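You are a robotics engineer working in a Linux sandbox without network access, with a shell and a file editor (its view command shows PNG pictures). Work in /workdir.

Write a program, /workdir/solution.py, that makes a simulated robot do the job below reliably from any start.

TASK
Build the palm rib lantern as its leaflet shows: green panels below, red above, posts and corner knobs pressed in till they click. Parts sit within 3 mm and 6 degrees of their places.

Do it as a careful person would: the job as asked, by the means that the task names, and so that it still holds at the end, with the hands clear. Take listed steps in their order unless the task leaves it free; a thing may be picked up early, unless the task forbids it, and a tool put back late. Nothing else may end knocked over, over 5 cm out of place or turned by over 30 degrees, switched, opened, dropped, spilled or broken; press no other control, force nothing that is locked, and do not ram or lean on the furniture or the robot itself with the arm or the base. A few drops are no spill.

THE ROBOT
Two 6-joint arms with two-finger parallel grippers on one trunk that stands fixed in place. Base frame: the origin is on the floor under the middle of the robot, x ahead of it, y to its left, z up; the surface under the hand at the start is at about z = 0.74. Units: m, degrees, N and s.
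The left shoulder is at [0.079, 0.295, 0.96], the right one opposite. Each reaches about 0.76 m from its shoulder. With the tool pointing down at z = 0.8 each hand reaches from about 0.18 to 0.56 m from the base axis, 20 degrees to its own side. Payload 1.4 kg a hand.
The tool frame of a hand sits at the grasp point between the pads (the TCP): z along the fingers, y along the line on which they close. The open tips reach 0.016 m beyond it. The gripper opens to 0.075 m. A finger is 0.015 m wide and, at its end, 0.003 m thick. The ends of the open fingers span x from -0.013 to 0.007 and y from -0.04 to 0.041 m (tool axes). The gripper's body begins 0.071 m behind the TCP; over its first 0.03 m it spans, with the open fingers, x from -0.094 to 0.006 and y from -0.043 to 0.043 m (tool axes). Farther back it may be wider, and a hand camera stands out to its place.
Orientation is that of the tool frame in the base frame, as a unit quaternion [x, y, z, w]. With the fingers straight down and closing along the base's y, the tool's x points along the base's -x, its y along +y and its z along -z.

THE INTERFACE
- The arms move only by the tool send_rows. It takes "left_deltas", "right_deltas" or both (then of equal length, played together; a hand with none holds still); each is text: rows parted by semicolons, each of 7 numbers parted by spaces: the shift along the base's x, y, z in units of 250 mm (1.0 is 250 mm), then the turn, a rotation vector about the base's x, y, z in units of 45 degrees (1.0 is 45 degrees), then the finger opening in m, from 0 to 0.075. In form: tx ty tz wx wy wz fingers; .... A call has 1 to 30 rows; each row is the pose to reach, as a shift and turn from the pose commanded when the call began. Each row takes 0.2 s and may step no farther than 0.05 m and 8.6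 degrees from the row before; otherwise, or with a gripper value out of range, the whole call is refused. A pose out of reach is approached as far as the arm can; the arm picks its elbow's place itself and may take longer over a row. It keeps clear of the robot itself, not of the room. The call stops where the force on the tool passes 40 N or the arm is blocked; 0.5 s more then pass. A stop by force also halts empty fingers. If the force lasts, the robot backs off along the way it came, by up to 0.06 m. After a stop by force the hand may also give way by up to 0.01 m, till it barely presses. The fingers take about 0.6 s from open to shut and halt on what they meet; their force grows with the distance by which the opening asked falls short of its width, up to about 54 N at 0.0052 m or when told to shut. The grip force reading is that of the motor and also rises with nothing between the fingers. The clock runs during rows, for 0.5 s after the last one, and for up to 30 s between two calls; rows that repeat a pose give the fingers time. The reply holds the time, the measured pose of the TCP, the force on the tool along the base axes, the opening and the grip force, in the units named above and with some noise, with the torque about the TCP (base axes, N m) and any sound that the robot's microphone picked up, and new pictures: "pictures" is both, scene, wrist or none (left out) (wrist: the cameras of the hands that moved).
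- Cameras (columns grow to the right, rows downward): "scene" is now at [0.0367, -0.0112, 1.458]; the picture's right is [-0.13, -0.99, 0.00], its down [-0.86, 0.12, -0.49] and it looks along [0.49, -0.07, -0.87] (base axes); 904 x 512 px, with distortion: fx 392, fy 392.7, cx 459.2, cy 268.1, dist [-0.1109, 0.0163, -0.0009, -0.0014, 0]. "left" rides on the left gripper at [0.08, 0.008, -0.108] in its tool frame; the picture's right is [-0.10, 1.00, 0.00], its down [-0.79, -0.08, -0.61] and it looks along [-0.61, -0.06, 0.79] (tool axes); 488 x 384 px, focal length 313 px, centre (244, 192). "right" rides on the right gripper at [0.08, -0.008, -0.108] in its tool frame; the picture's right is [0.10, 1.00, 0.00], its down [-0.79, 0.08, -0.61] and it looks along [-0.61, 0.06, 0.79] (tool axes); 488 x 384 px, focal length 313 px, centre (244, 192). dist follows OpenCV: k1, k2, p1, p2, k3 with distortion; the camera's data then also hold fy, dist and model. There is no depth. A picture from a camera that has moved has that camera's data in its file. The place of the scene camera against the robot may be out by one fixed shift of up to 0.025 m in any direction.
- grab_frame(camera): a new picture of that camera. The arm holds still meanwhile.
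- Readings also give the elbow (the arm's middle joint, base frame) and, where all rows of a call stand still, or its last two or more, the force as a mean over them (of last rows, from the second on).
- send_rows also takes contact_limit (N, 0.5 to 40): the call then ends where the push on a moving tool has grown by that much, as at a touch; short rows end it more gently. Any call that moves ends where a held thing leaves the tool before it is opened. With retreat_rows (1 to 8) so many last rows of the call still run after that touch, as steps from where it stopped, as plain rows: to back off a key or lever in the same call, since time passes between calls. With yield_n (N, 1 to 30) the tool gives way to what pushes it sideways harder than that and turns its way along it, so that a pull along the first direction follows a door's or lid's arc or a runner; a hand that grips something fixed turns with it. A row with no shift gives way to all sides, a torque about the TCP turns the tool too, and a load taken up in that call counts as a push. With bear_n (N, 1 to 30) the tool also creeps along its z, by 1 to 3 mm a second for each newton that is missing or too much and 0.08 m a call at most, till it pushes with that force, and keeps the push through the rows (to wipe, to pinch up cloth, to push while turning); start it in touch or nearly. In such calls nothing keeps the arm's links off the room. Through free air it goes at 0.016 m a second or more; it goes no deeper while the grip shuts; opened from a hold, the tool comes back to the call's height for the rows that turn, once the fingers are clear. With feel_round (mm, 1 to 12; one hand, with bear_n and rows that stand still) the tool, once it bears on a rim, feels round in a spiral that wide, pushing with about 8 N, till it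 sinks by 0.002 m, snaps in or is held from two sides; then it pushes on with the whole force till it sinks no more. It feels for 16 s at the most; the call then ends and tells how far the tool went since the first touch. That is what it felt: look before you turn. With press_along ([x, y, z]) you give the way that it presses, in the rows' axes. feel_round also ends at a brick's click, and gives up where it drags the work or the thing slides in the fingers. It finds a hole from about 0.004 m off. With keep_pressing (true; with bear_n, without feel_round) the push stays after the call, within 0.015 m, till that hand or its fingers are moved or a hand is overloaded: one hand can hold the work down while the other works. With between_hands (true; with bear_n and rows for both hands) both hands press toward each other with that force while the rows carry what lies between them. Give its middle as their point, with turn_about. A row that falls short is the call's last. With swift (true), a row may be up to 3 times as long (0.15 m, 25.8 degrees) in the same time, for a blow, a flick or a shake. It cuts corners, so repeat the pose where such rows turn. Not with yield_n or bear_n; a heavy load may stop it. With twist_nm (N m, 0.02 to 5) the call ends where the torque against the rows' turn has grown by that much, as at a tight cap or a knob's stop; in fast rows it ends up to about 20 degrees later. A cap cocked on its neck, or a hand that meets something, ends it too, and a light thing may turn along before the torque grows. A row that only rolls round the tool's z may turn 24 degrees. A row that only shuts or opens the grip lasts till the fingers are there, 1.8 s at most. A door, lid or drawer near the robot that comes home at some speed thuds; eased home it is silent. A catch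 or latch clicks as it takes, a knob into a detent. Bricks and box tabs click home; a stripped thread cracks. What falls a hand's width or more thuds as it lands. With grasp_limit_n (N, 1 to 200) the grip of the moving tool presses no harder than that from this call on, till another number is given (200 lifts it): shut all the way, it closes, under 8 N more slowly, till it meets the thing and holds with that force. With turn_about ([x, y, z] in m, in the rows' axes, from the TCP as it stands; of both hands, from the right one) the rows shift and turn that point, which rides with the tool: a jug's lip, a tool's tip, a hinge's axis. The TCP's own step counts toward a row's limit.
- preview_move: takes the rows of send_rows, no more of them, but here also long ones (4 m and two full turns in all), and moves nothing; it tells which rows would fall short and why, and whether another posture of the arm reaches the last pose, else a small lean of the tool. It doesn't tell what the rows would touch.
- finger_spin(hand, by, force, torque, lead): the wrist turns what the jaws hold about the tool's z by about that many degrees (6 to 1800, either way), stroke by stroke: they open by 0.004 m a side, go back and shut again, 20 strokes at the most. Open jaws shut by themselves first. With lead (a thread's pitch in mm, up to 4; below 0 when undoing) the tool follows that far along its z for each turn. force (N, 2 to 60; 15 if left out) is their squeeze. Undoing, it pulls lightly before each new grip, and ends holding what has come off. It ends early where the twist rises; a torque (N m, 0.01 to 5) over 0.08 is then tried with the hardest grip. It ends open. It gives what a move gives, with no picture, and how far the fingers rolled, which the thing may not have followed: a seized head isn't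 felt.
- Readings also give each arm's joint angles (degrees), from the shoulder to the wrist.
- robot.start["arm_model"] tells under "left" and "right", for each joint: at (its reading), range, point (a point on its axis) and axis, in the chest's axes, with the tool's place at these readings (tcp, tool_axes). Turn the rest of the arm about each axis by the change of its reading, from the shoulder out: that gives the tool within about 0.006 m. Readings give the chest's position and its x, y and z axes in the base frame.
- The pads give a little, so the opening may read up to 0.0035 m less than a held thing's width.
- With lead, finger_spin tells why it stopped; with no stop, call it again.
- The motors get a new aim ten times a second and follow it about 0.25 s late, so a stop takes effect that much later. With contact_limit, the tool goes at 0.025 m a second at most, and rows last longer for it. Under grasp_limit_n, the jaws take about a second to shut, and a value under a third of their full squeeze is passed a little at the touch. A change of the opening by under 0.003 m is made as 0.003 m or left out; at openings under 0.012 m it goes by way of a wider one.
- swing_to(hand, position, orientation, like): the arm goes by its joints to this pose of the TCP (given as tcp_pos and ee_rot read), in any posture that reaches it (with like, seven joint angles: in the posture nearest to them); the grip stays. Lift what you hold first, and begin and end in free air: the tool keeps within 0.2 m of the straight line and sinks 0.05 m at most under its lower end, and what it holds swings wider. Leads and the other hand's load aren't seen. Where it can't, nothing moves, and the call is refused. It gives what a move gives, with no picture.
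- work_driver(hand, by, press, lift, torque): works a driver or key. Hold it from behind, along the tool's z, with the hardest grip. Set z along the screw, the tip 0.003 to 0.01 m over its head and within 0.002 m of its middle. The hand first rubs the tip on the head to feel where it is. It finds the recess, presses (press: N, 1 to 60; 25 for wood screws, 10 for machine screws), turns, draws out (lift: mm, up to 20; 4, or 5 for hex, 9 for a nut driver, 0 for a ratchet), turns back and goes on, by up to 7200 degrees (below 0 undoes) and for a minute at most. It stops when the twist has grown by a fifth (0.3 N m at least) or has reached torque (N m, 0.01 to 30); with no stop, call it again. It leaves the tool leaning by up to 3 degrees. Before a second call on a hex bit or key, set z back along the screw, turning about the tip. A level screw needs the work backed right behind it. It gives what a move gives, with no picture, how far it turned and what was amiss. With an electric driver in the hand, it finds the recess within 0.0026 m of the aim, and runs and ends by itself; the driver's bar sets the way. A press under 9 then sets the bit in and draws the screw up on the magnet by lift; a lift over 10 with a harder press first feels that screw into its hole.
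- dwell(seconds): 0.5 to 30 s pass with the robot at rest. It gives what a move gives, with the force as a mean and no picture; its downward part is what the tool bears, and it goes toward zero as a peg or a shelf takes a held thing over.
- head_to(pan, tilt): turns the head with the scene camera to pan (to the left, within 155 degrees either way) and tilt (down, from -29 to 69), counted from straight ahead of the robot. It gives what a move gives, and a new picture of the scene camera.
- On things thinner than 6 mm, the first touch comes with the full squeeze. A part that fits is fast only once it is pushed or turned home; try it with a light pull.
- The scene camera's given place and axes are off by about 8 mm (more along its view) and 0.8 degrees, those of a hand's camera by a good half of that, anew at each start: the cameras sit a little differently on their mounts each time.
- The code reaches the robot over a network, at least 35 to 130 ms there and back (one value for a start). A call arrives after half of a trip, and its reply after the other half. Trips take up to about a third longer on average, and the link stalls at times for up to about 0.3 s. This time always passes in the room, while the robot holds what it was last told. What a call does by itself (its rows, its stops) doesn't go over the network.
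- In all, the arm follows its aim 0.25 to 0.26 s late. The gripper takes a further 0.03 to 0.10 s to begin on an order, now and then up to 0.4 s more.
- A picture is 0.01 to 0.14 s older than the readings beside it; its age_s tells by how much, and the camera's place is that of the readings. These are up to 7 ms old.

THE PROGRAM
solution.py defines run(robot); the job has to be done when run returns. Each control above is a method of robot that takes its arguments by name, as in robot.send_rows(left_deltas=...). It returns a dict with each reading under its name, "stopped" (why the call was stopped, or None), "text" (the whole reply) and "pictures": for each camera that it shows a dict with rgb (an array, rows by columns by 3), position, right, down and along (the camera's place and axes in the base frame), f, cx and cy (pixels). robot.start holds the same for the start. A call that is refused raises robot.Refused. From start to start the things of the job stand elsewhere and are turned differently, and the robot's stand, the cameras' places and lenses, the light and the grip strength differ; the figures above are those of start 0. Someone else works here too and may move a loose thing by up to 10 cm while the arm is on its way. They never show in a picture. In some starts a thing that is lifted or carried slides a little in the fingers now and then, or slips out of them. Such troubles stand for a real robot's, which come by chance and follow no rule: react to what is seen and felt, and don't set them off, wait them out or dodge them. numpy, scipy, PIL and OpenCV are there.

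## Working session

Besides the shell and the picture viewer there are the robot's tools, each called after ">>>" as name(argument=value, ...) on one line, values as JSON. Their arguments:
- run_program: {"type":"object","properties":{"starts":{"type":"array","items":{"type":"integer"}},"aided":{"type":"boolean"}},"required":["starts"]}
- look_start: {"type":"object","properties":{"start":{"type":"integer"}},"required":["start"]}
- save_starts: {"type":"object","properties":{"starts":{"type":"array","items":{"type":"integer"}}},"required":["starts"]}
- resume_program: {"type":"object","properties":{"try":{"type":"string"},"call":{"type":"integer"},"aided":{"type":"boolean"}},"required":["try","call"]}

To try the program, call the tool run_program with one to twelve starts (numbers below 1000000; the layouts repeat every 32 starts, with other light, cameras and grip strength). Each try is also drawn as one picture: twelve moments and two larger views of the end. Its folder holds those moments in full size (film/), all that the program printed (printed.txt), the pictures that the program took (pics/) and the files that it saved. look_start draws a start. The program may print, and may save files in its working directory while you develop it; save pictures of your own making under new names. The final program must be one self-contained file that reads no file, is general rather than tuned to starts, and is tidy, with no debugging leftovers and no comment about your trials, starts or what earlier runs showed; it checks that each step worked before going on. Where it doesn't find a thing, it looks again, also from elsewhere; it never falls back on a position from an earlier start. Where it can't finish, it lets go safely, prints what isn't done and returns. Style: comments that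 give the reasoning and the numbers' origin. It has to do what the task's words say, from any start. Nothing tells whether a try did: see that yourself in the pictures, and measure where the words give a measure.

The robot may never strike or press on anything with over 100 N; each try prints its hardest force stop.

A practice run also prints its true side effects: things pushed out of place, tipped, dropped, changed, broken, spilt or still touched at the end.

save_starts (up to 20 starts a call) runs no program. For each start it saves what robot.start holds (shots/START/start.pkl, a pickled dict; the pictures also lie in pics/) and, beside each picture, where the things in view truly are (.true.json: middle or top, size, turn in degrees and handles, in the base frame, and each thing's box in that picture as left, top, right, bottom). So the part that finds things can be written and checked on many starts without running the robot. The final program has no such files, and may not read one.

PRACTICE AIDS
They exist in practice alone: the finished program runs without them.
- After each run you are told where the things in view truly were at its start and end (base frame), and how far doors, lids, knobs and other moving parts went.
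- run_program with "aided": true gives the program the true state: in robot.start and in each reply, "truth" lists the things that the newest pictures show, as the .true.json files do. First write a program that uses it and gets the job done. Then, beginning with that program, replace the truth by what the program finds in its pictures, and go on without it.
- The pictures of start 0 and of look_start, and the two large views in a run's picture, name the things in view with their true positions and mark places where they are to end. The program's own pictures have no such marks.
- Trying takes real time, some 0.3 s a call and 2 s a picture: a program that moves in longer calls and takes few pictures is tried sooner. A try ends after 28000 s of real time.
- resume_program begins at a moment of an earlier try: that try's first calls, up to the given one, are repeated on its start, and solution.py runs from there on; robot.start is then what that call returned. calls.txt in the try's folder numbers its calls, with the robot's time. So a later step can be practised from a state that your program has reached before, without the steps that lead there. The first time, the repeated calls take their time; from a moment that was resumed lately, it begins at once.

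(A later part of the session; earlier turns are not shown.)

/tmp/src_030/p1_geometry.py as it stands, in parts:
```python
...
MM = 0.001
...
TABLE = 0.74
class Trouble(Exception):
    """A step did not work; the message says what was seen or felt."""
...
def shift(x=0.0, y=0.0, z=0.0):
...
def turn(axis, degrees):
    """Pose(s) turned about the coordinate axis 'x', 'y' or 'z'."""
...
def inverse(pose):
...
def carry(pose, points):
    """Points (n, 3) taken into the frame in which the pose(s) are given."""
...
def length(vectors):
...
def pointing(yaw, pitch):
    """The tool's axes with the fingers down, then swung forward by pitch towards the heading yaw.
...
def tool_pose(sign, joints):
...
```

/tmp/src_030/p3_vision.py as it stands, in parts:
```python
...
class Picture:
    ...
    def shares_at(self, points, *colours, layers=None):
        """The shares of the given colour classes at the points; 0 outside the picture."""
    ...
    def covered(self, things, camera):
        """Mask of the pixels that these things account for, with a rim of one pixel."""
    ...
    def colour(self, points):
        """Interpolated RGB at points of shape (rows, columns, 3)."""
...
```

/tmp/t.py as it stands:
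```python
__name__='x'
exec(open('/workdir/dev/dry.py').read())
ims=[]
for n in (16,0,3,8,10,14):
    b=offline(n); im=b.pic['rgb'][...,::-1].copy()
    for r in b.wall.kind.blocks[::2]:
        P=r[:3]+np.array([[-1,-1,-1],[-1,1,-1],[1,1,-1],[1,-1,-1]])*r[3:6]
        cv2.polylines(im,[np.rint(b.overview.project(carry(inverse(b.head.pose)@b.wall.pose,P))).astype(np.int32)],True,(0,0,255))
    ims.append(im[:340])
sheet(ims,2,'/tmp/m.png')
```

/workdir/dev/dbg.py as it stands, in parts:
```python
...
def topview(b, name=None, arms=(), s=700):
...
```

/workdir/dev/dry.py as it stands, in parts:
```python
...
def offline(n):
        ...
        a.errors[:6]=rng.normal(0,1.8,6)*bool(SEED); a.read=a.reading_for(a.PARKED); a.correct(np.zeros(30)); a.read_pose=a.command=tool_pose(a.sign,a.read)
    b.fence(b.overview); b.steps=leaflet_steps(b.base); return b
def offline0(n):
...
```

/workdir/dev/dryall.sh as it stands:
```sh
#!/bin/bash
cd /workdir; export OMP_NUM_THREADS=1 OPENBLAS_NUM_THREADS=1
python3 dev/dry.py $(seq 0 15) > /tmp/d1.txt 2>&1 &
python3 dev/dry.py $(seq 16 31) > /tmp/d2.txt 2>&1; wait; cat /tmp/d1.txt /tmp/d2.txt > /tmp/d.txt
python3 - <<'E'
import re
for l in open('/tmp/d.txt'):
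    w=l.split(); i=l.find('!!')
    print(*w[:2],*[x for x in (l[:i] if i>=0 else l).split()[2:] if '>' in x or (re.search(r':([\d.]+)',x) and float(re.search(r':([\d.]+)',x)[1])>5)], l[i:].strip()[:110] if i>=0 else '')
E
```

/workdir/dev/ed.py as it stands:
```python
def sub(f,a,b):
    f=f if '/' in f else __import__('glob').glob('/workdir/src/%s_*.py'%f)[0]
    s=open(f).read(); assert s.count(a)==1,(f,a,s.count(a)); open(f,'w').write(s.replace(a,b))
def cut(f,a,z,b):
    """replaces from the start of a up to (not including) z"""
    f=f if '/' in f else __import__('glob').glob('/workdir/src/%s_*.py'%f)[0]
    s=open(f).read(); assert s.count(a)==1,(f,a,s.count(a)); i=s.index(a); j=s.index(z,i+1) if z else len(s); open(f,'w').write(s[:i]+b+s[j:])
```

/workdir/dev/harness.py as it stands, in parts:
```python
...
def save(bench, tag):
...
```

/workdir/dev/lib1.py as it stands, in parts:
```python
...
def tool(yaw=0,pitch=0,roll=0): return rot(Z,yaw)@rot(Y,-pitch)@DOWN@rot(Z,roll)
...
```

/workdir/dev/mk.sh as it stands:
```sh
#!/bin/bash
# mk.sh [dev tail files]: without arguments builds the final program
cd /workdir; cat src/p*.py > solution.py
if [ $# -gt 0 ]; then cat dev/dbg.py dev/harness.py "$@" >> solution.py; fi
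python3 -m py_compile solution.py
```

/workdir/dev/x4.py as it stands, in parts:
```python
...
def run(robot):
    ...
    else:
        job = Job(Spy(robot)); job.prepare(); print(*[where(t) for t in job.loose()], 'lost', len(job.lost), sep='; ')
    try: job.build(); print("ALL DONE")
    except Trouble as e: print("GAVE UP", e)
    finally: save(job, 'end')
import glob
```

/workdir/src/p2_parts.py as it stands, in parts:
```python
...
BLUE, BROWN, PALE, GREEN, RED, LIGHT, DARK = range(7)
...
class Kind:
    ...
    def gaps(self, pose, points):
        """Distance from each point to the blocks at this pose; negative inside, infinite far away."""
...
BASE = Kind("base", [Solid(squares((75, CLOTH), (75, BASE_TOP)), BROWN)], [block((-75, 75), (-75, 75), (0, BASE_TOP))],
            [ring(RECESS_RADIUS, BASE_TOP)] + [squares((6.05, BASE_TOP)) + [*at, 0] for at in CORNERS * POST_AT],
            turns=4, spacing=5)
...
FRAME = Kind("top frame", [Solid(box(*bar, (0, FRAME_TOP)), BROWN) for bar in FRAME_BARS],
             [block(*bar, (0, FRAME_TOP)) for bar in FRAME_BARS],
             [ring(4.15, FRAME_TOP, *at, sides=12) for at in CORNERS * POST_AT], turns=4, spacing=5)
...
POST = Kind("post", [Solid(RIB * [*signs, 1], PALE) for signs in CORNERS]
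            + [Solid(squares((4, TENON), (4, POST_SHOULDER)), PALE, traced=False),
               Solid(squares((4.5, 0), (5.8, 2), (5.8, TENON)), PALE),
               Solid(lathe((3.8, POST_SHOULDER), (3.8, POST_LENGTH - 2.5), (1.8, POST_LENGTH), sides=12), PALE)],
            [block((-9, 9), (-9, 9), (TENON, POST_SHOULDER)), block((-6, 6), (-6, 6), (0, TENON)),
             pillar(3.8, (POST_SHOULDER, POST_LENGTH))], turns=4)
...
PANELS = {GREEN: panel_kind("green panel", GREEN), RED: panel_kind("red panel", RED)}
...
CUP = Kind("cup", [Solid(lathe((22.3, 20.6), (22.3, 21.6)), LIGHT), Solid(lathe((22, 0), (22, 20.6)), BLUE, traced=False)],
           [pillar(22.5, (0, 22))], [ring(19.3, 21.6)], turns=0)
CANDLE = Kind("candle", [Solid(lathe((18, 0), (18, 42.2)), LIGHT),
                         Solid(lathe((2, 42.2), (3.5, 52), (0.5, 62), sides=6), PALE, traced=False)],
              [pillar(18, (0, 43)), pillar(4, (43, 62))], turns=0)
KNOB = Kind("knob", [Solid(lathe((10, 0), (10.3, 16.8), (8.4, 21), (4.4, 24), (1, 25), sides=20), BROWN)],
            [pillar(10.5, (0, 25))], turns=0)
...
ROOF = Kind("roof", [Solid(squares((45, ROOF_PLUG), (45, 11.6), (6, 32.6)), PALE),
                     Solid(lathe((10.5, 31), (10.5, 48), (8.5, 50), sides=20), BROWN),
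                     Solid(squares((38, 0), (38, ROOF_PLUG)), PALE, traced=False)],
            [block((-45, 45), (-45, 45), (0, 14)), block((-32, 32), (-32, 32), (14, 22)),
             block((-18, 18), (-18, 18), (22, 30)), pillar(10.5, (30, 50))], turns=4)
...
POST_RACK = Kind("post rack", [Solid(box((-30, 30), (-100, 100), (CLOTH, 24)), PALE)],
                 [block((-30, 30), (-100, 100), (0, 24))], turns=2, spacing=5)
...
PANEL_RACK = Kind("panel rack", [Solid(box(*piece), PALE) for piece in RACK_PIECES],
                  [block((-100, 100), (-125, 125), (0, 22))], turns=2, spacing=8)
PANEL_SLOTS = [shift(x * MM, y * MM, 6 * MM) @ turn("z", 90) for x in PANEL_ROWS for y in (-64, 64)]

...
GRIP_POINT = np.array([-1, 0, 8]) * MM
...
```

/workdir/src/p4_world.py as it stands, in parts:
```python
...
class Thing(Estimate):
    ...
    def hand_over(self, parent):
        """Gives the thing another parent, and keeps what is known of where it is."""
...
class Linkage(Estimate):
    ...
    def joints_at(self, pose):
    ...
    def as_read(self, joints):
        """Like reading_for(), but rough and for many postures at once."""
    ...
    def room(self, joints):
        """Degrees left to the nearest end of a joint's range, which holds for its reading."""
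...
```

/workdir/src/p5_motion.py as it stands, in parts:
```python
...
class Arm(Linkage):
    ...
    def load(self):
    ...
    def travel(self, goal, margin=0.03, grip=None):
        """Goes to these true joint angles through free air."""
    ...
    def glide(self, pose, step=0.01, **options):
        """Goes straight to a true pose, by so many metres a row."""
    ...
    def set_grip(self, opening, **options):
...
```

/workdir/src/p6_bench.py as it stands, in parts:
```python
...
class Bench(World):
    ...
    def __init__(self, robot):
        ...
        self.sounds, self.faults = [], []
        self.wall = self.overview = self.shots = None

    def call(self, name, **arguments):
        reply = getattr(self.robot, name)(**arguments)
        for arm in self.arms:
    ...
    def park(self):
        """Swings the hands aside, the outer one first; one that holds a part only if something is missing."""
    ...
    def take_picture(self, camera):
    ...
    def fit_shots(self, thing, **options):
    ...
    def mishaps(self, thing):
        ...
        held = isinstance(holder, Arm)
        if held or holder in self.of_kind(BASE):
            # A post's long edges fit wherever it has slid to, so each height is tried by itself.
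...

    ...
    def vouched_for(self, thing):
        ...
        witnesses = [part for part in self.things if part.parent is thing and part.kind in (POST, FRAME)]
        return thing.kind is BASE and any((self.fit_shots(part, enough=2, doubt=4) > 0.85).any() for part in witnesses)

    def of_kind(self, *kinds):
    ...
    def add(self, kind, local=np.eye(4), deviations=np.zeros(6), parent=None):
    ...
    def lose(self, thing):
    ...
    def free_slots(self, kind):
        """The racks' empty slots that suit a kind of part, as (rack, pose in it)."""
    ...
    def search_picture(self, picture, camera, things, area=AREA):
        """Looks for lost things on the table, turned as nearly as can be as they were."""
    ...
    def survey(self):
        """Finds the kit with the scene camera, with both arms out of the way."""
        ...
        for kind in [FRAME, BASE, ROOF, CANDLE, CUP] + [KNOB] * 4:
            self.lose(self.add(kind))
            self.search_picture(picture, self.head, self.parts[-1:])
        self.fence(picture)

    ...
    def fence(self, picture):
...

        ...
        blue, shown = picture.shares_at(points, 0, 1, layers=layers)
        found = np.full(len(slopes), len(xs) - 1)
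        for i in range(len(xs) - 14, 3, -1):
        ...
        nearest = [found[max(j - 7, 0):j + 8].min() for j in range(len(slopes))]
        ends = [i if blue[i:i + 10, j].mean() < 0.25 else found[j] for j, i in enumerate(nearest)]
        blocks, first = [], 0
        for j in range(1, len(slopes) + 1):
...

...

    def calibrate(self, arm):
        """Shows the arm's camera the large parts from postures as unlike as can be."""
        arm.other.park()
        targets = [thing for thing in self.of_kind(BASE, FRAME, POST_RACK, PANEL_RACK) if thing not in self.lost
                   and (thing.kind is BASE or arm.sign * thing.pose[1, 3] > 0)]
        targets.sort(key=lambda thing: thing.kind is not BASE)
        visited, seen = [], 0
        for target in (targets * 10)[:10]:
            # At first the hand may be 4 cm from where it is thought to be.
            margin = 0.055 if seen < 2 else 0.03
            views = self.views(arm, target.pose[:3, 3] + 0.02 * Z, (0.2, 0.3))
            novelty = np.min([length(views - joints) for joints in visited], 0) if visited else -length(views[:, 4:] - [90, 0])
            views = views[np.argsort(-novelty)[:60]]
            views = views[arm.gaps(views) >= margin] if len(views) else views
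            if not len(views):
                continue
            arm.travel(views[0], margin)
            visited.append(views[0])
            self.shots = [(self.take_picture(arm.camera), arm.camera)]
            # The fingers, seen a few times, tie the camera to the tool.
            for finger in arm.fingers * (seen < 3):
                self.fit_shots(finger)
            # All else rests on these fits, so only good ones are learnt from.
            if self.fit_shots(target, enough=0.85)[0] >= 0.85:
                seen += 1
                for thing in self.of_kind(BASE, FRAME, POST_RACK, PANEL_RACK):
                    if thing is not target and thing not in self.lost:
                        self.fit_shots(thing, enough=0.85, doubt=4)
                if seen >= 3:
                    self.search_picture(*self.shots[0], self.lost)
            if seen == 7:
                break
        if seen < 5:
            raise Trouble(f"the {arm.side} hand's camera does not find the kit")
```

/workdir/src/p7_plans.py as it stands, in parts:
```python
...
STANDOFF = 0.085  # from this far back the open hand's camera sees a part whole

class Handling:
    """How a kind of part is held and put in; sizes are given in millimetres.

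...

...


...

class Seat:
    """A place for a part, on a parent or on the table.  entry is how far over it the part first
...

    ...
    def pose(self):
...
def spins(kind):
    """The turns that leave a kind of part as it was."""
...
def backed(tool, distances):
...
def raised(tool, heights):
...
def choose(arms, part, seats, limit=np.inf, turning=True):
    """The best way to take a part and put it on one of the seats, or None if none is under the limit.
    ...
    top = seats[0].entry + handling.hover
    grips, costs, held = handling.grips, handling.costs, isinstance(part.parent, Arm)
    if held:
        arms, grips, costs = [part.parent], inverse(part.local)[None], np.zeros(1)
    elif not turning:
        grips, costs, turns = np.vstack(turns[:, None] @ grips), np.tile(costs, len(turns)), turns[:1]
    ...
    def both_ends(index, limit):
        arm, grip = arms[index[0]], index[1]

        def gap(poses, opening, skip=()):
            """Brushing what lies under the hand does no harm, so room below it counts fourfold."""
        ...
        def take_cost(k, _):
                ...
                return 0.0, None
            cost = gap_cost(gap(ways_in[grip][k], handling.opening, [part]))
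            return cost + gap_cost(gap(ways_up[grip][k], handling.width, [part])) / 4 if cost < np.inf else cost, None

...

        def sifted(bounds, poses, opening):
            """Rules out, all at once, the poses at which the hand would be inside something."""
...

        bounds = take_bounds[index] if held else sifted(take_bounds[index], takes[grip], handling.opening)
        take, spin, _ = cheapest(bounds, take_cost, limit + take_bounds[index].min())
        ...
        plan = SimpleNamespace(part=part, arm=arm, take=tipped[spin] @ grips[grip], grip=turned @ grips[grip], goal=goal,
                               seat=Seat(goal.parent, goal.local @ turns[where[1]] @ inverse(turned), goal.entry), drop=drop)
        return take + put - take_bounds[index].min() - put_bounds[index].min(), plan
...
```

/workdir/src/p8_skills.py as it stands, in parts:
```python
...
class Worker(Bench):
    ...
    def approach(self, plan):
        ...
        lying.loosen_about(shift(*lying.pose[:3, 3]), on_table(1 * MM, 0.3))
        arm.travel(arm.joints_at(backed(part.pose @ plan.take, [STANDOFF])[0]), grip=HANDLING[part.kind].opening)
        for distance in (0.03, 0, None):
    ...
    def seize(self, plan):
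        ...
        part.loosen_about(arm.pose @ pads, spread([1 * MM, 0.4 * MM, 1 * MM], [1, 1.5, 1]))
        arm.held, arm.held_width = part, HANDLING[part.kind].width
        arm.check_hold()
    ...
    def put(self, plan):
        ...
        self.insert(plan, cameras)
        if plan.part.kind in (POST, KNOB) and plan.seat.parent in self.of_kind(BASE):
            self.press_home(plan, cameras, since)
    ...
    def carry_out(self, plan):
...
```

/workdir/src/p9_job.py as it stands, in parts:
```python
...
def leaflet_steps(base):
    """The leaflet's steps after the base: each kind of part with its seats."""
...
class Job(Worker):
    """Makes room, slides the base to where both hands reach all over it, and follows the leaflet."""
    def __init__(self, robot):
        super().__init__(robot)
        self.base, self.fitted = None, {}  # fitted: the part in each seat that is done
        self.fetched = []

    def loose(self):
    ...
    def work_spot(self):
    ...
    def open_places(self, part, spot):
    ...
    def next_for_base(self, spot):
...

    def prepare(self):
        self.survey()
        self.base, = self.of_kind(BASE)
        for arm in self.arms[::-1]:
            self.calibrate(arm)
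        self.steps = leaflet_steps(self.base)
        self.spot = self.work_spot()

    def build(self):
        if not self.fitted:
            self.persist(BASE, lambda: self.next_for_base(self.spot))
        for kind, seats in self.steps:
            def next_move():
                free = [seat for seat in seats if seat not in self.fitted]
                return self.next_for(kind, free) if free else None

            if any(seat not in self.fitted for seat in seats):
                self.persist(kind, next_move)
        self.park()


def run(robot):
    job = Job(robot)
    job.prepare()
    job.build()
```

View /tmp/m.png

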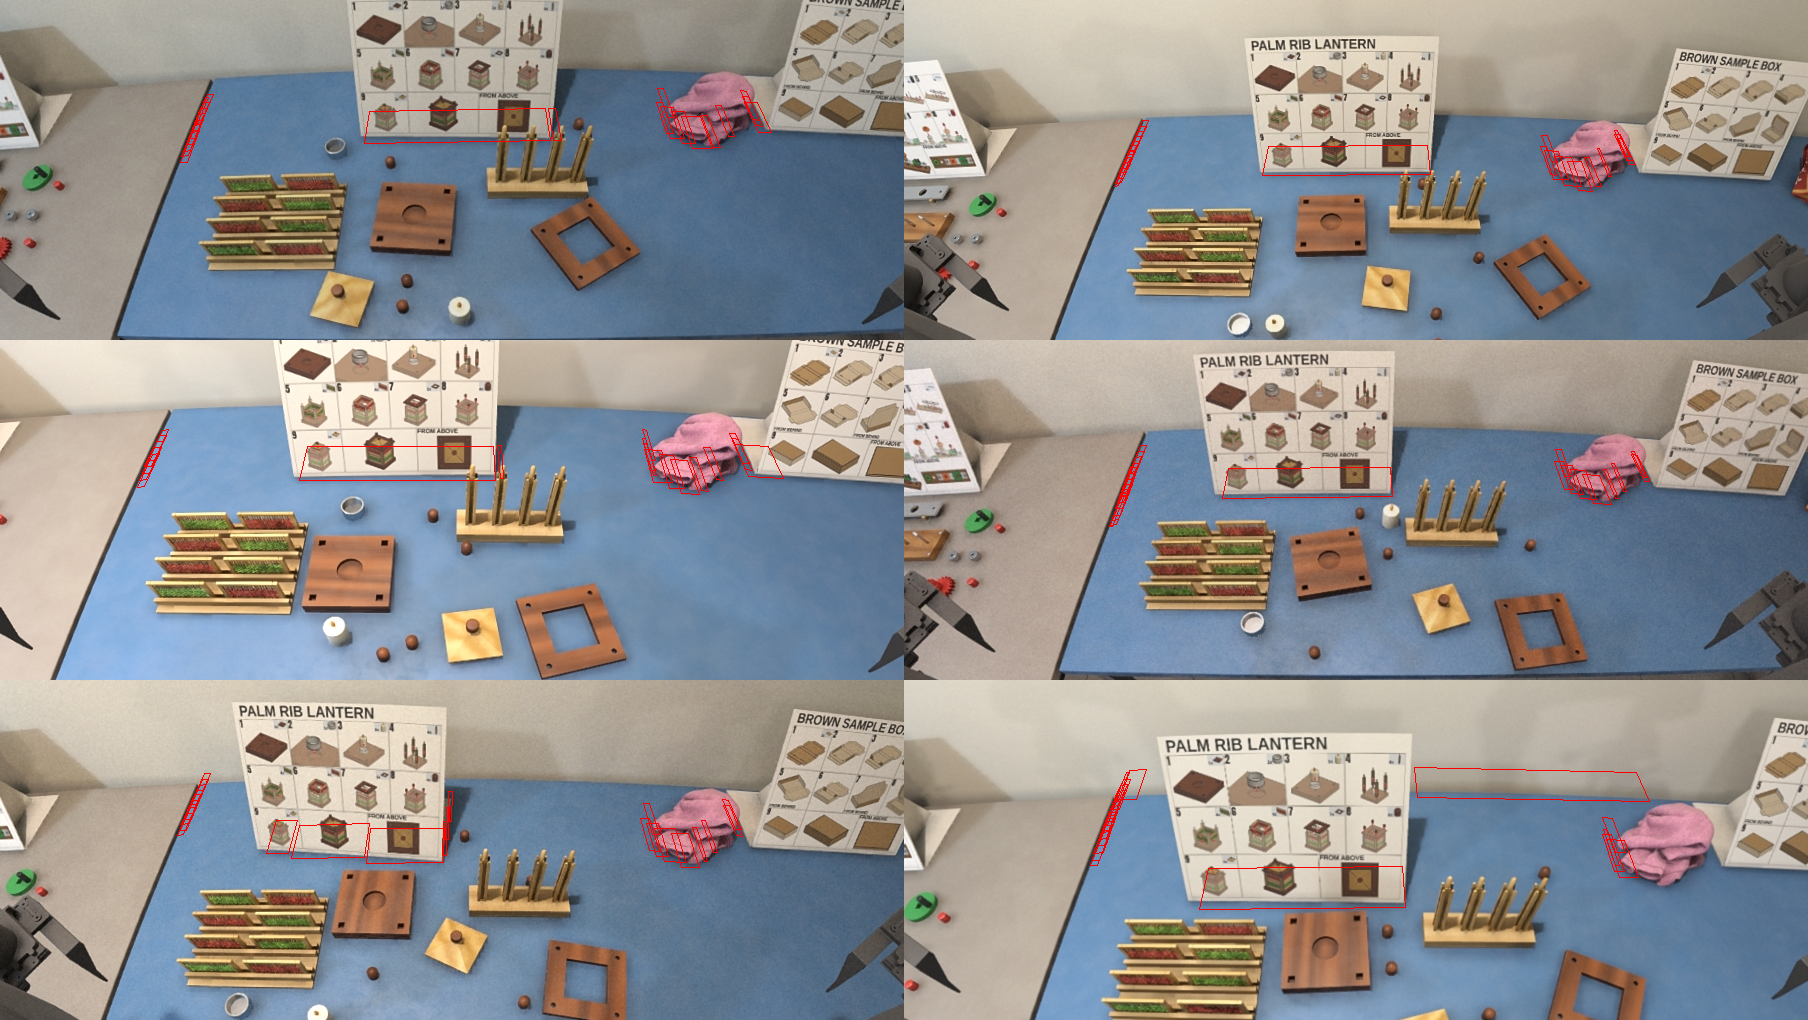

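```bash
cd /workdir; export OMP_NUM_THREADS=1 OPENBLAS_NUM_THREADS=1; python3 - <<'EOF'
exec(open('/workdir/dev/ed.py').read())
sub('p6','blue[i:i + 10, j].mean() < 0.25','blue[i:i + 4, j].mean() < 0.5')
EOF
python3 /tmp/t.py; sleep 150; SEED=2 dev/dryall.sh
```

```text
0 2s rooR:0.2/10>500,-540 basL:0.2/10>340,0 
1 2s rooR:0.0/10>480,-560 knoL:0.0/10>300,160 basL:0.3/10>340,0 
2 2s knoR:0.0/10>380,-379 basL:0.4/15>360,0 knoR:6.6/50>440,-299 
3 4s rooR:0.1/10>540,-319 canL:0.0/10>340,300 knoL:0.0/10>340,380 knoR:0.0/10>320,-359 knoR:4.1/40>340,220 basL:0.2/10>350,0 
4 3s rooR:0.0/15>380,-540 knoR:0.0/10>320,-159 knoR:0.0/10>460,-119 knoL:0.0/10>380,220 basL:0.5/15>350,0 
5 4s rooR:0.0/10>440,-560 basL:0.3/10>340,15 knoR:4.8/15>260,-299 
6 8s rooR:0.2/10>420,-560 canL:0.0/10>300,300 cupR:0.0/10>300,120 basR:0.4/15>320,-45 
7 2s basR:0.3/10>340,-30 
8 3s knoL:0.0/10>300,160 basL:0.3/10>350,0 canR:6.7/40>380,-500 knoR:5.2/45>340,240 
9 2s rooR:0.1/10>380,-459 basL:0.4/10>310,-15 
10 3s rooR:0.1/10>380,-459 knoL:0.0/10>340,220 basL:0.1/10>340,30 knoR:7.8/45>380,-119 
11 3s rooR:0.1/10>500,-459 basL:0.4/10>340,-30 
12 3s knoR:0.1/10>440,-540 basR:0.3/10>360,-30 
13 4s rooR:0.2/10>500,-379 knoL:0.1/10>320,160 knoR:0.0/10>380,-480 knoR:0.0/10>320,-359 knoR:0.1/10>320,-439 basL:0.2/10>340,0 
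14 6s knoR:0.0/10>460,-399 cupL:2.3/10>380,520 knoR:0.5/20>540,-419 basL:0.2/10>320,45 
15 4s basL:0.3/10>340,-30 
16 3s canR:0.0/10>380,-379 knoL:0.0/10>340,380 knoR:0.0/10>480,-79 basL:0.2/10>350,0 cupL:5.9/45>320,-159 knoR:16.4/52>440,-379 
17 3s rooR:0.1/10>540,-359 basL:0.2/10>340,0 
18 6s basR:0.3/10>340,-15 
19 4s rooR:0.0/10>380,-480 knoR:0.0/10>340,-379 basL:0.3/10>360,15 
20 no 
21 4s rooR:0.1/10>360,-359 cupR:0.0/10>380,-480 basL:0.2/10>310,45 
22 3s rooR:0.1/10>500,-459 knoL:0.0/10>320,440 basL:0.3/15>340,0 
23 6s cupR:0.0/10>440,-419 basL:0.2/10>340,0 
24 4s rooL:0.1/10>320,560 basL:0.2/10>340,30 
25 12s rooR:0.1/10>480,-439 canR:0.3/5>360,-480 basL:0.2/10>360,0 knoL:7.8/0>300,-139 
26 5s knoL:0.0/10>320,560 knoR:0.0/10>420,-379 basL:0.3/10>310,30 
27 no 
28 3s rooR:0.1/10>420,-560 cupL:0.0/10>340,300 knoL:1.5/25>380,200 knoL:0.0/15>300,160 basL:0.2/15>350,15 
29 6s basL:0.3/10>360,45 rooR:2.8/10>320,-520 
30 3s rooR:0.0/10>480,-520 basL:0.2/10>330,0 
31 6s cupL:0.0/10>380,500 basR:0.3/10>350,45 
```

View /tmp/m.png

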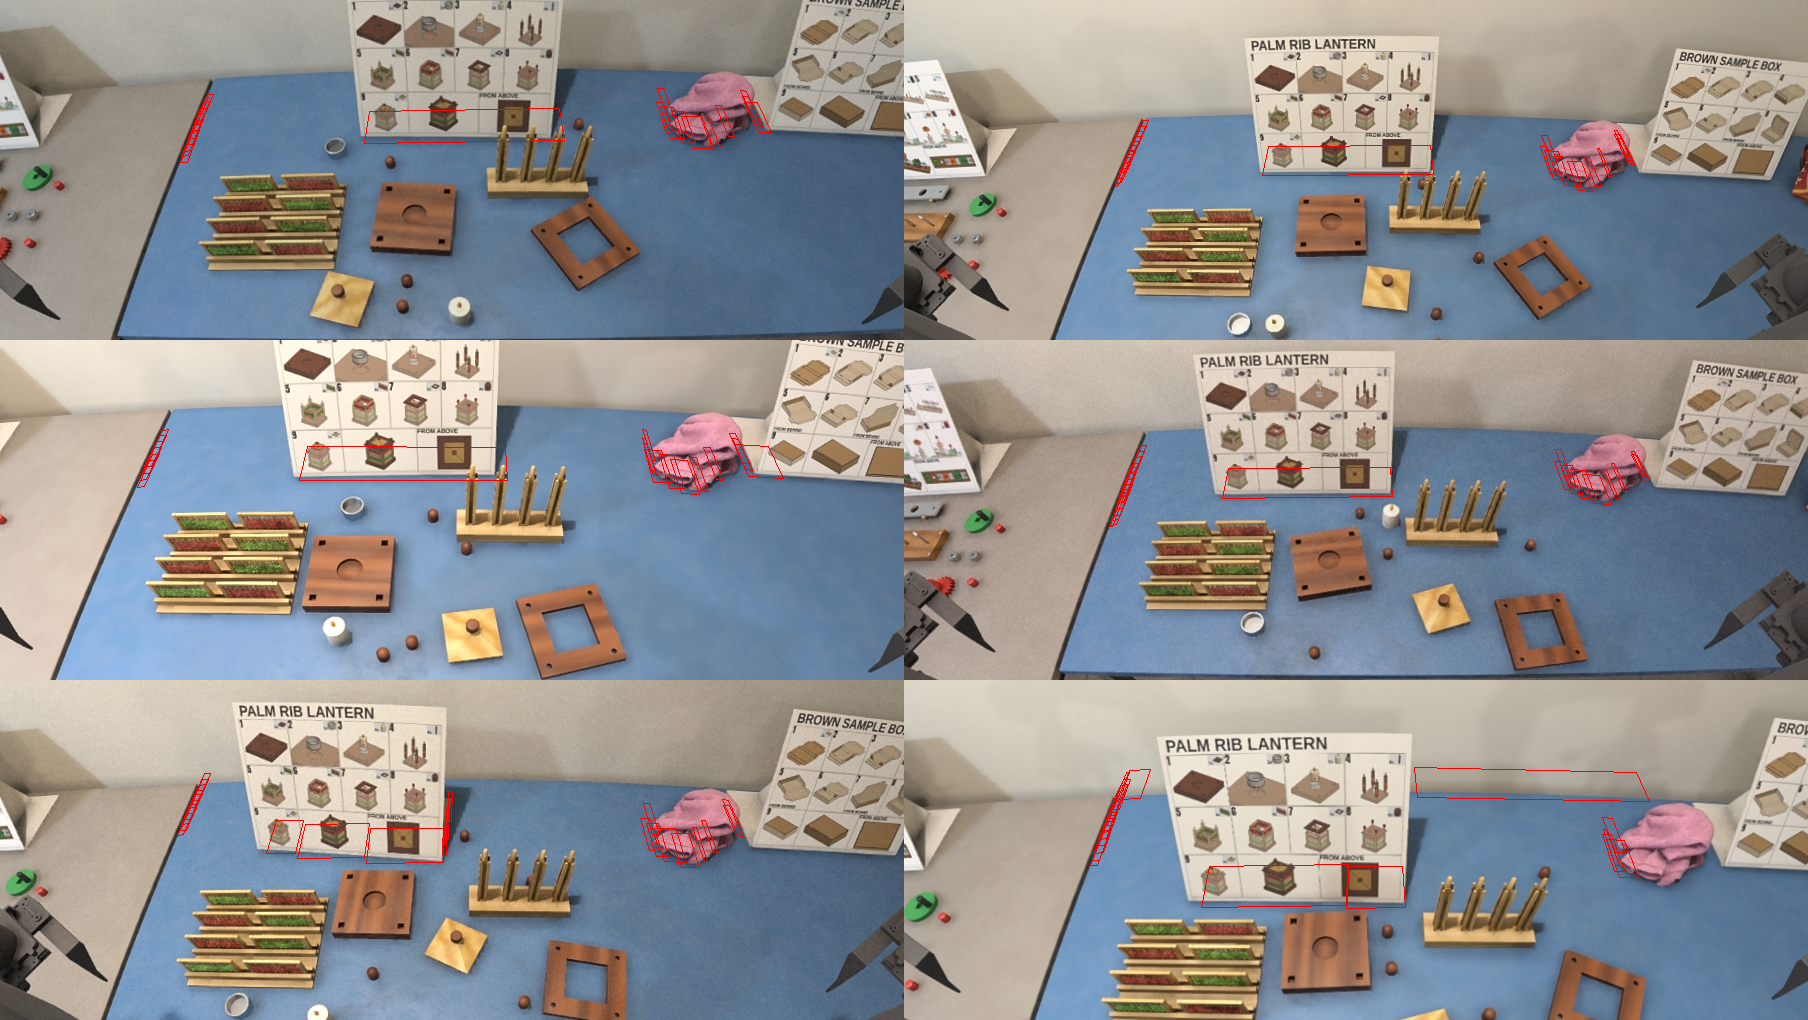

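```bash
cd /workdir; export OMP_NUM_THREADS=1 OPENBLAS_NUM_THREADS=1; cat > /tmp/t2.py <<'EOF'
__name__='x'
exec(open('/workdir/dev/dry.py').read())
b=offline(14); picture=b.overview; self=b
xs, slopes, eye = np.arange(0.38, 0.90, 0.005), np.arange(-1.0, 1.0, 0.012), self.head.pose[:3, 3]
ys = eye[1] + np.outer(xs - eye[0], slopes)
points = carry(inverse(self.head.pose), shift(xs[:, None], ys, TABLE)[..., :3, 3])
layers = np.stack([picture.shares[BLUE], 1.0 - picture.covered(self.things, self.head.pose)])
blue, shown = picture.shares_at(points, 0, 1, layers=layers)
im=np.dstack([blue,shown*(1-blue),1-shown])[::-1,::-1]*255
rgb=picture.colour(points)[::-1,::-1,::-1]
cv2.imwrite('/tmp/m.png',cv2.resize(np.vstack([im,rgb]).astype(np.uint8),None,fx=6,fy=4,interpolation=0))
print(b.wall.kind.blocks[::2,[0,1,4]])
EOF
python3 /tmp/t2.py | head -30
```

```text
[[ 0.63 -0.55  0.02]
 [ 0.65 -0.53  0.01]
 [ 0.66 -0.53  0.  ]
 [ 0.7  -0.55  0.01]
 [ 0.85 -0.4   0.27]
 [ 0.56 -0.03  0.06]
 [ 0.56  0.17  0.14]
 [ 0.87  0.55  0.03]
 [ 0.86  0.58  0.  ]
 [ 0.84  0.57  0.01]
 [ 0.82  0.57  0.01]
 [ 0.8   0.58  0.01]
 [ 0.79  0.58  0.  ]
 [ 0.77  0.58  0.01]
 [ 0.75  0.58  0.01]
 [ 0.73  0.57  0.01]
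 [ 0.71  0.57  0.01]
 [ 0.69  0.57  0.01]
 [ 0.67  0.57  0.01]]
```

View /tmp/m.png

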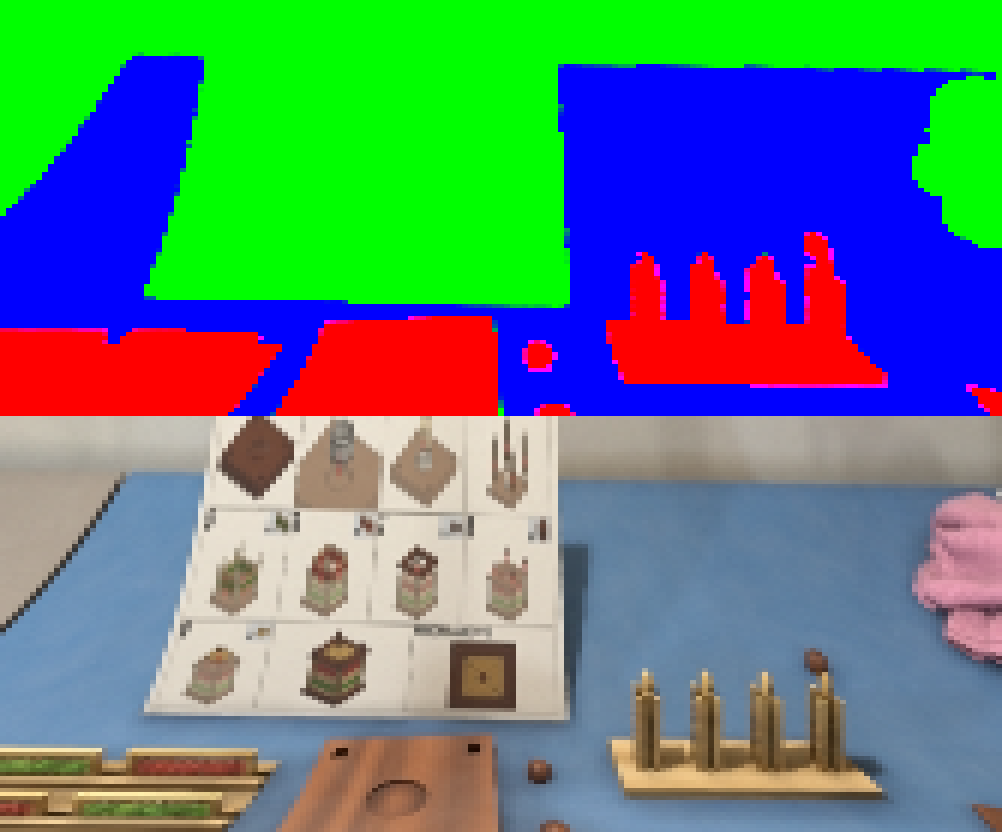

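```bash
cd /workdir; export OMP_NUM_THREADS=1 OPENBLAS_NUM_THREADS=1; python3 - <<'EOF'
exec(open('/workdir/dev/ed.py').read())
cut('p6','        found = np.full(len(slopes)','        blocks, first = [], 0','''        strange, found = shown * (1 - blue), np.full(len(slopes), len(xs) - 1)
        for i in range(len(xs) - 14, 3, -1):
            found[(blue[i - 4:i].mean(0) > 0.5) & (strange[i:i + 14].mean(0) > 0.85)] = i
        # The leaflet's foot is missed at its corners and behind the posts, so an end also counts
        # for 6 cm to either side, unless the table is seen to go on there.
        nearest = [found[max(j - 7, 0):j + 8].min() for j in range(len(slopes))]
        ends = [i if strange[i:i + 5, j].max() > 0.75 or blue[i:i + 10, j].mean() < 0.25 else found[j]
                for j, i in enumerate(nearest)]
''')
cut('p6','    def calibrate(self','\n\n# -----' if False else None,'''    def calibrate(self, arm):
        """Shows the arm's camera the large parts from postures as unlike as can be."""
        arm.other.park()
        targets = [thing for thing in self.of_kind(BASE, FRAME, POST_RACK, PANEL_RACK) if thing not in self.lost
                   and (thing.kind is BASE or arm.sign * thing.pose[1, 3] > 0)]
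        targets.sort(key=lambda thing: thing.kind is not BASE)
        visited, seen = [], 0
        for target in (targets * 14)[:14]:
            # At first the hand may be 4 cm from where it is thought to be.
            margin = 0.055 if seen < 2 else 0.03
            views = self.views(arm, target.pose[:3, 3] + 0.02 * Z, (0.2, 0.3))
            novelty = np.min([length(views - joints) for joints in visited], 0) if visited else -length(views[:, 4:] - [90, 0])
            views = views[np.argsort(-novelty)[:60]]
            views = views[arm.gaps(views) >= margin] if len(views) else views
            if not len(views):
                continue
            visited.append(views[0])
            try:
                arm.travel(views[0], margin)
            except Trouble as trouble:
                print(f"Trouble: {trouble}.")
                continue
            self.shots = [(self.take_picture(arm.camera), arm.camera)]
            # The fingers, seen a few times, tie the camera to the tool.
            for finger in arm.fingers * (seen < 3):
                self.fit_shots(finger)
            # All else rests on these fits, so only good ones are learnt from.
            if self.fit_shots(target, enough=0.85)[0] >= 0.85:
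                seen += 1
                for thing in self.of_kind(BASE, FRAME, POST_RACK, PANEL_RACK):
                    if thing is not target and thing not in self.lost:
                        self.fit_shots(thing, enough=0.85, doubt=4)
                if seen >= 3:
                    self.search_picture(*self.shots[0], self.lost)
            if seen == 7:
                break
        if seen < 5:
            raise Trouble(f"the {arm.side} hand's camera does not find the kit")
''')
EOF
grep -h "cal #" runs/029*/dev.txt runs/030*/dev.txt | awk '{print $NF}' | tr -d '[]' | sort -n | awk '{a[NR]=$1} END{print NR, a[1],a[2],a[3],a[4],a[5],a[6],a[8],a[12],a[20],a[int(NR/2)]}'; SEED=3 dev/dryall.sh | grep -e '!!' -e ':[1-9][0-9]\.' ; dev/mk.sh dev/x4.py
```

```text
222 0.64 0.82 0.82 0.83 0.84 0.84 0.87 0.89 0.91 0.99
16 4s canR:0.0/10>380,-379 knoL:0.0/10>340,380 knoR:0.0/10>480,-79 basL:0.2/10>350,0 cupL:5.3/45>320,-159 knoR:15.3/52>440,-379 
26 6s knoL:0.0/10>320,560 knoR:0.0/10>420,-379 basL:0.3/10>310,30 !!no cup can be reached [[213.0, 382.0]] canL:3.4/5 posR:0.6/20 posR:0.3/15 posR:0.2/10 posR:0.1/10 greL:1.6/2
```

```bash
cd /workdir; cat > /tmp/e.py <<'EOF'
exec(open('/workdir/dev/ed.py').read())
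cut('p7','class Handling:','class Seat:','''def holds(points, pitches, best_pitch, width, play, cost=0.0):
    """A family of grips: the tool's poses in the part's frame, their costs, widths and openings.

    points are where on the part the pads may close, across its y axis, with the fingers pitched as
    in pointing(); best_pitch is the pitch that suits the part's seat.  width lies between the pads,
    and play is how much wider they open.  Sizes are given in millimetres.
    """
    rows = np.array([(*point, pitch, rank) for rank, point in enumerate(points) for pitch in pitches], float)
    return (shift(*rows[:, :3].T * MM) @ pointing(0, rows[:, 3]) @ shift(*-GRIP_POINT),
            cost + np.minimum(((rows[:, 3] - best_pitch) / 15) ** 2, 12) + 0.2 * rows[:, 4],
            np.full(len(rows), width * MM), np.full(len(rows), (width + play) * MM))


class Handling:
    """How a kind of part is held and put in.

    The shutting pads may tip it by one of the leans.  It is first brought to hover over its seat's
    mouth, higher than it can have slid down between the pads, and may be let go as far over the
    seat as one of the drops.
    """

    def __init__(self, *families, squeeze=200, leans=(0,), hover=18, drops=(0,)):
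        self.grips, self.costs, self.widths, self.openings = map(np.concatenate, zip(*families))
        self.squeeze, self.hover, self.drops = squeeze, hover * MM, np.array(drops) * MM
        self.leans = shift(z=12 * MM) @ turn("x", leans) @ shift(z=-12 * MM)
        self.lean_costs = np.abs(leans) / 5


# At 22 degrees the hand follows a lower panel farthest down between the posts.
PANEL_HOLDS = holds([(0, 0, 53)], range(-10, 61, 5), 22, 6, 22)
HANDLING = {
    # The base is too wide for the hand, which takes it between the recess and an outer face.
    BASE: Handling(holds([(0, 49.2, 27.5), (0, -49.2, 27.5)], range(0, 41, 5), 12, 51.6, 14)),
    # Where there is no room round the cup, its wall is pinched; the flat pads span 2 mm of its curve.
    CUP: Handling(holds([(0, 0, 20)], range(-45, 56, 5), 12, 44.6, 20),
                  holds([(0, 19.8, 20), (0, -19.8, 20)], range(0, 41, 10), 20, 5, 14, cost=8),
                  squeeze=12, leans=(0, 10, -10), drops=(0, 3)),
    CANDLE: Handling(holds([(0, 0, 35)], range(-45, 66, 5), 12, 36, 20), squeeze=25, leans=(0, 10, -10)),
    # At 10 degrees the fingertips are right under the wrist, which is best for pressing.
    POST: Handling(holds([(0, 0, 105), (0, 0, 92), (0, 0, 120)], range(0, 71, 5), 12, 18, 16), hover=36),
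    # The rack's slots let a panel lean by 9 degrees, and each degree adds 4 mm to the reach.
    PANELS[GREEN]: Handling(PANEL_HOLDS, leans=(0, 7, -7), drops=range(0, 50, 8)),
    PANELS[RED]: Handling(PANEL_HOLDS, leans=(0, 7, -7), drops=range(0, 20, 8)),
    FRAME: Handling(holds([(0, 57.35, 10.5), (0, -57.35, 10.5)], range(-10, 41, 5), 8, 35.3, 22)),
    # At 54 degrees the hand's camera all but touches the table.
    KNOB: Handling(holds([(0, 0, 13), (0, 0, 16), (-3, 0, 19)], [*range(-45, 51, 5), 52, 54], 12, 20.6, 18),
                   leans=(0, 10, -10)),
    ROOF: Handling(holds([(0, 0, 42)], range(-45, 61, 5), 12, 21, 24)),
}


''')
sub('p7','''    grips, costs, held = handling.grips, handling.costs, isinstance(part.parent, Arm)
    if held:
        arms, grips, costs = [part.parent], inverse(part.local)[None], np.zeros(1)
''','''    grips, costs, widths, held = handling.grips, handling.costs, handling.widths, isinstance(part.parent, Arm)
    if held:
        arms, grips, costs, widths = [part.parent], inverse(part.local)[None], np.zeros(1), [part.parent.held_width]
''')
sub('p7','''        arm, grip = arms[index[0]], index[1]
''','''        arm, grip = arms[index[0]], index[1]
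        width, opening = widths[grip % len(widths)], handling.openings[grip % len(widths)]
''')
s=open('/workdir/src/p7_plans.py').read()
i=s.index('        def gap(poses')
s=s[:i]+s[i:].replace('handling.opening,','opening,').replace('handling.opening)','opening)').replace('handling.width','width')
open('/workdir/src/p7_plans.py','w').write(s)
sub('p7','''goal.entry), drop=drop)''','''goal.entry), drop=drop,
                               width=width, opening=opening)''')
sub('p8','grip=HANDLING[part.kind].opening','grip=plan.opening')
sub('p8','arm.held, arm.held_width = part, HANDLING[part.kind].width','arm.held, arm.held_width = part, plan.width')
cut('p9','    def prepare(self',None,'''    def prepare(self):
        self.survey()
        for arm in self.arms[::-1]:
            self.calibrate(arm)
        self.spot = self.work_spot()

    def build(self):
        if not self.fitted:
            self.persist(BASE, lambda: self.next_for_base(self.spot))
        for kind, seats in leaflet_steps():
            def next_move():
                free = [seat for seat in seats if seat not in self.fitted]
                return self.next_for(kind, free) if free else None

            if any(seat not in self.fitted for seat in seats):
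                self.persist(kind, next_move)

    def put_back(self):
        """Gets rid of what is still held: into its rack or on the table, or else as low as it will go."""
        for arm in self.arms:
            if arm.held:
                slots = [Seat(rack, slot, SLOT_DEPTH) for rack, slot in self.free_slots(arm.held.kind)]
                seats = slots or self.open_places(arm.held, self.base.pose)
                plan = seats and choose(self.arms, arm.held, seats)
                if plan:
                    self.carry_out(plan)

    def let_go(self):
        for arm in self.arms:
            if arm.held:
                poses = raised(arm.pose, -np.arange(0, 0.3, 0.004))
                joints = arm.joints_at(poses)
                free = (arm.room(joints) > 0) & (arm.gaps(np.nan_to_num(joints), load=arm.load()) > 0)
                arm.glide(poses[max(np.argmin(free) - 1, 0)], step=0.006)
                arm.held.hand_over(None)
                arm.held = None
                arm.set_grip(arm.held_width + 0.015)

    def finish(self):
        """Leaves the hands empty and clear of the work, and tells what is not done."""
        for step in (self.get_clear, self.put_back, self.let_go, self.get_clear, self.park):
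            try:
                step()
            except (Trouble, self.robot.Refused) as trouble:
                print(f"Trouble: {trouble}.")
        for kind, seats in self.steps:
            missing = sum(seat not in self.fitted for seat in seats)
            if missing:
                self.faults.append(f"{missing} of {len(seats)} not put in: {kind.name}")
        print("Not done: " + "; ".join(self.faults) + "." if self.faults else "The lantern is built.")


def run(robot):
    job = Job(robot)
    try:
        job.prepare()
        job.build()
    except (Trouble, robot.Refused) as trouble:
        print(f"Giving up: {trouble}.")
    job.finish()
''')
sub('p9','in leaflet_steps():','in self.steps:')
sub('p9','''        self.base, self.fitted = None, {}  # fitted: the part in each seat that is done
        self.fetched = []
''','''        self.steps, self.spot = leaflet_steps(self.base), None
        self.fitted = {}  # the part in each seat that is done
        self.fetched = []  # parts that have been put down nearer by
''')
sub('p6','''        self.wall = self.overview = self.shots = None
''','''        self.wall = self.overview = self.shots = None
        self.base = self.add(BASE)
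        self.lose(self.base)
''')
sub('p6','''            self.lose(self.add(kind))
            self.search_picture(picture, self.head, self.parts[-1:])''','''            part = self.base if kind is BASE else self.add(kind)
            self.lose(part)
            self.search_picture(picture, self.head, [part])''')
sub('p6','holder in self.of_kind(BASE)','holder is self.base')
sub('p6','return thing.kind is BASE and any(','return thing is self.base and any(')
sub('p8','plan.seat.parent in self.of_kind(BASE)','plan.seat.parent is self.base')
sub('p2','''PANEL_SLOTS = [''','''SLOT_DEPTH = 15 * MM  # in both racks
PANEL_SLOTS = [''')
sub('dev/x4.py','''    try: job.build(); print("ALL DONE")
    except Trouble as e: print("GAVE UP", e)
    finally: save(job, 'end')''','''    try: job.build(); print("ALL DONE")
    except Trouble as e: print("GAVE UP", e)
    finally: save(job, 'end')
    job.finish()''')
EOF
python3 /tmp/e.py; export OMP_NUM_THREADS=1 OPENBLAS_NUM_THREADS=1; sed -i 's/b.fence(b.overview); b.steps=leaflet_steps(b.base); return b/b.fence(b.overview); b.steps=leaflet_steps(b.base); b.faults=[]; return b/' dev/dry.py; SEED=3 python3 dev/dry.py 26 14 25; SEED=4 dev/dryall.sh | grep -e '!!' -e ':[1-9][0-9]\.' -e Error; SEED=5 dev/dryall.sh | grep -e '!!' -e ':[1-9][0-9]\.' -e Error
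```

```text
26 6s knoL:0.0/10>320,560 knoR:0.0/10>420,-379 basL:0.3/10>310,30 !!no cup can be reached [[213.0, 382.0]] canR:3.2/35 posR:0.6/20 posR:0.3/15 posR:0.2/10 posR:0.1/10 greL:1.6/25/d8 greL:1.1/20/d8 greL:2.2/20/d8 greL:1.4/20/d8 redL:1.5/20 redL:1.2/15 redL:1.2/25 redL:0.8/20 topR:1.2/5 knoR:0.4/20 knoL:0.1/15 knoL:1.8/30 rooR:1.4/25
14 7s knoR:0.0/10>460,-399 cupR:4.0/15>360,-119 knoR:0.5/20>540,-419 basL:0.2/10>320,45 cupR:0.1/10 canL:1.3/5 posR:0.6/20 posR:0.3/10 posR:0.2/10 posR:0.1/10 greL:1.6/20/d8 greL:1.3/20/d8 greL:1.4/20/d8 greL:2.1/15/d16 redL:1.1/20 redL:0.9/20 redL:1.1/20 redL:2.3/20 topR:1.3/5 knoL:0.6/20 knoR:0.1/15 knoR:0.1/15 knoR:0.1/10 rooL:2.0/20
25 12s rooR:0.1/10>480,-439 basL:0.2/10>360,0 cupL:1.3/0 canR:0.0/10 posR:0.7/20 posR:0.4/15 posR:0.4/15 posR:0.2/15 greL:2.3/25/d8 greL:1.3/20/d8 greL:2.2/25/d8 greL:1.3/20/d8 redL:1.8/30 redL:0.9/20 redL:1.8/30 redL:0.9/20 topR:1.2/5 knoR:0.8/20 knoR:0.1/15 knoL:4.2/40 knoR:8.7/15>260,-239 knoR:0.4/10 rooR:0.5/15
16 3s canR:0.0/10>380,-379 knoL:0.0/10>340,380 knoR:0.0/10>480,-79 basL:0.2/10>350,0 cupL:5.6/45>320,-159 knoR:16.2/52>440,-379 
16 4s canR:0.0/10>380,-379 knoL:0.0/10>340,380 knoR:0.0/10>480,-79 basL:0.2/10>350,0 cupL:5.7/45>320,-159 knoR:16.3/52>440,-379 
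```

```bash
cd /workdir; export OMP_NUM_THREADS=1 OPENBLAS_NUM_THREADS=1; cat > /tmp/t.py <<'EOF'
__name__='x'
exec(open('/workdir/dev/dry.py').read())
b=offline(26); c,=b.of_kind(CUP); arm=b.arms[0]; print(arm.errors[:6]); h=HANDLING[CUP]
T=(c.pose@np.vstack(h.leans[:,None]@spins(CUP))@h.grips[:,None]); res=[]
for g in range(len(T)):
  for k in range(T.shape[1]):
    P=backed(T[g,k],np.linspace(0,STANDOFF,5)); q=arm.joints_at(P); r=arm.room(q)
    if r[0]<1: continue
    gp=arm.gaps(np.nan_to_num(q),h.openings[g],[c],others=arm.PARKED)*1e3
    res.append((min(gp[0],r[0]),g,k,r.round(0),gp.round(1),q[0].round(0),(tool_pose(1,arm.as_read(q[0]))[:3,3]-T[g,k][:3,3])*1e3))
res.sort(key=lambda r:-r[0])
for r in res[:14]: print(*r[1:])
topview(b,'/tmp/m.png')
EOF
SEED=3 python3 /tmp/t.py
```

```text
[ 2.21 -0.41 -3.   -1.22 -1.19 -0.76]
7 1 [34. 36. 38. 40. 34.] [ 0.1  1.1  2.3  6.6 11. ] [-24.  21. 138.  30.  92.  -9.] [-28.07  -3.22  -0.52]
5 0 [42. 43. 37. 32. 27.] [-0.2 -0.3 12.6 26.8 40.7] [-18.  30. 130.  39.  96. -17.] [-27.65   0.06   2.18]
7 48 [37. 39. 41. 36. 31.] [-0.7  4.9 11.2 34.5 48.8] [-26.  24. 135.  34.  86. -28.] [-27.76  -3.98   0.12]
7 24 [30. 32. 34. 37. 37.] [-0.7  4.9  9.7 11.9 39.2] [-13.  20. 142.  26. 102. -11.] [-29.29   1.7   -0.24]
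7 0 [33. 35. 37. 40. 35.] [-0.7  9.3 10.5 41.3 55.1] [-20.  21. 140.  29.  93. -20.] [-28.79  -1.36  -0.42]
7 23 [30. 32. 35. 37. 36.] [-1.2  2.9  4.2  8.7 13.2] [-16.  19. 142.  28.  95. -30.] [-29.41   0.46  -0.47]
8 0 [28. 30. 32. 35. 37.] [-1.3  7.   7.1  9.8 12.6] [-21.  16. 144.  24.  92. -21.] [-29.15  -2.15  -1.79]
6 25 [35. 37. 40. 38. 33.] [-1.5  0.4  5.6 11.8 38.5] [-18.  24. 137.  32. 100.  -0.] [-28.37  -0.15   0.49]
8 23 [26. 28. 30. 33. 36.] [-1.7  0.4  1.   3.7  6.5] [-18.  15. 146.  23.  93. -33.] [-29.75  -0.6   -1.86]
6 0 [37. 39. 42. 36. 31.] [-1.7  5.6 14.1 34.1 47.9] [-19.  25. 135.  34.  95. -18.] [-28.29  -0.63   0.91]
7 71 [34. 36. 38. 38. 32.] [-1.8  2.8  5.2  9.5 13.8] [-23.  21. 138.  32.  87. -39.] [-28.69  -2.49  -0.34]
8 49 [34. 36. 38. 39. 34.] [-2.1 -0.2  0.3  2.5  5. ] [-31.  21. 138.  31.  83. -17.] [-27.03  -6.31  -0.86]
8 47 [24. 26. 28. 30. 33.] [-2.1  0.7  0.9  3.4  6.4] [-10.  15. 148.  20. 102. -24.] [-30.06   2.99  -1.28]
5 24 [40. 42. 40. 34. 29.] [-2.1 -0.3  5.2 19.5 33.8] [-12.  29. 133.  36. 103.  -8.] [-27.9    2.47   2.37]
```

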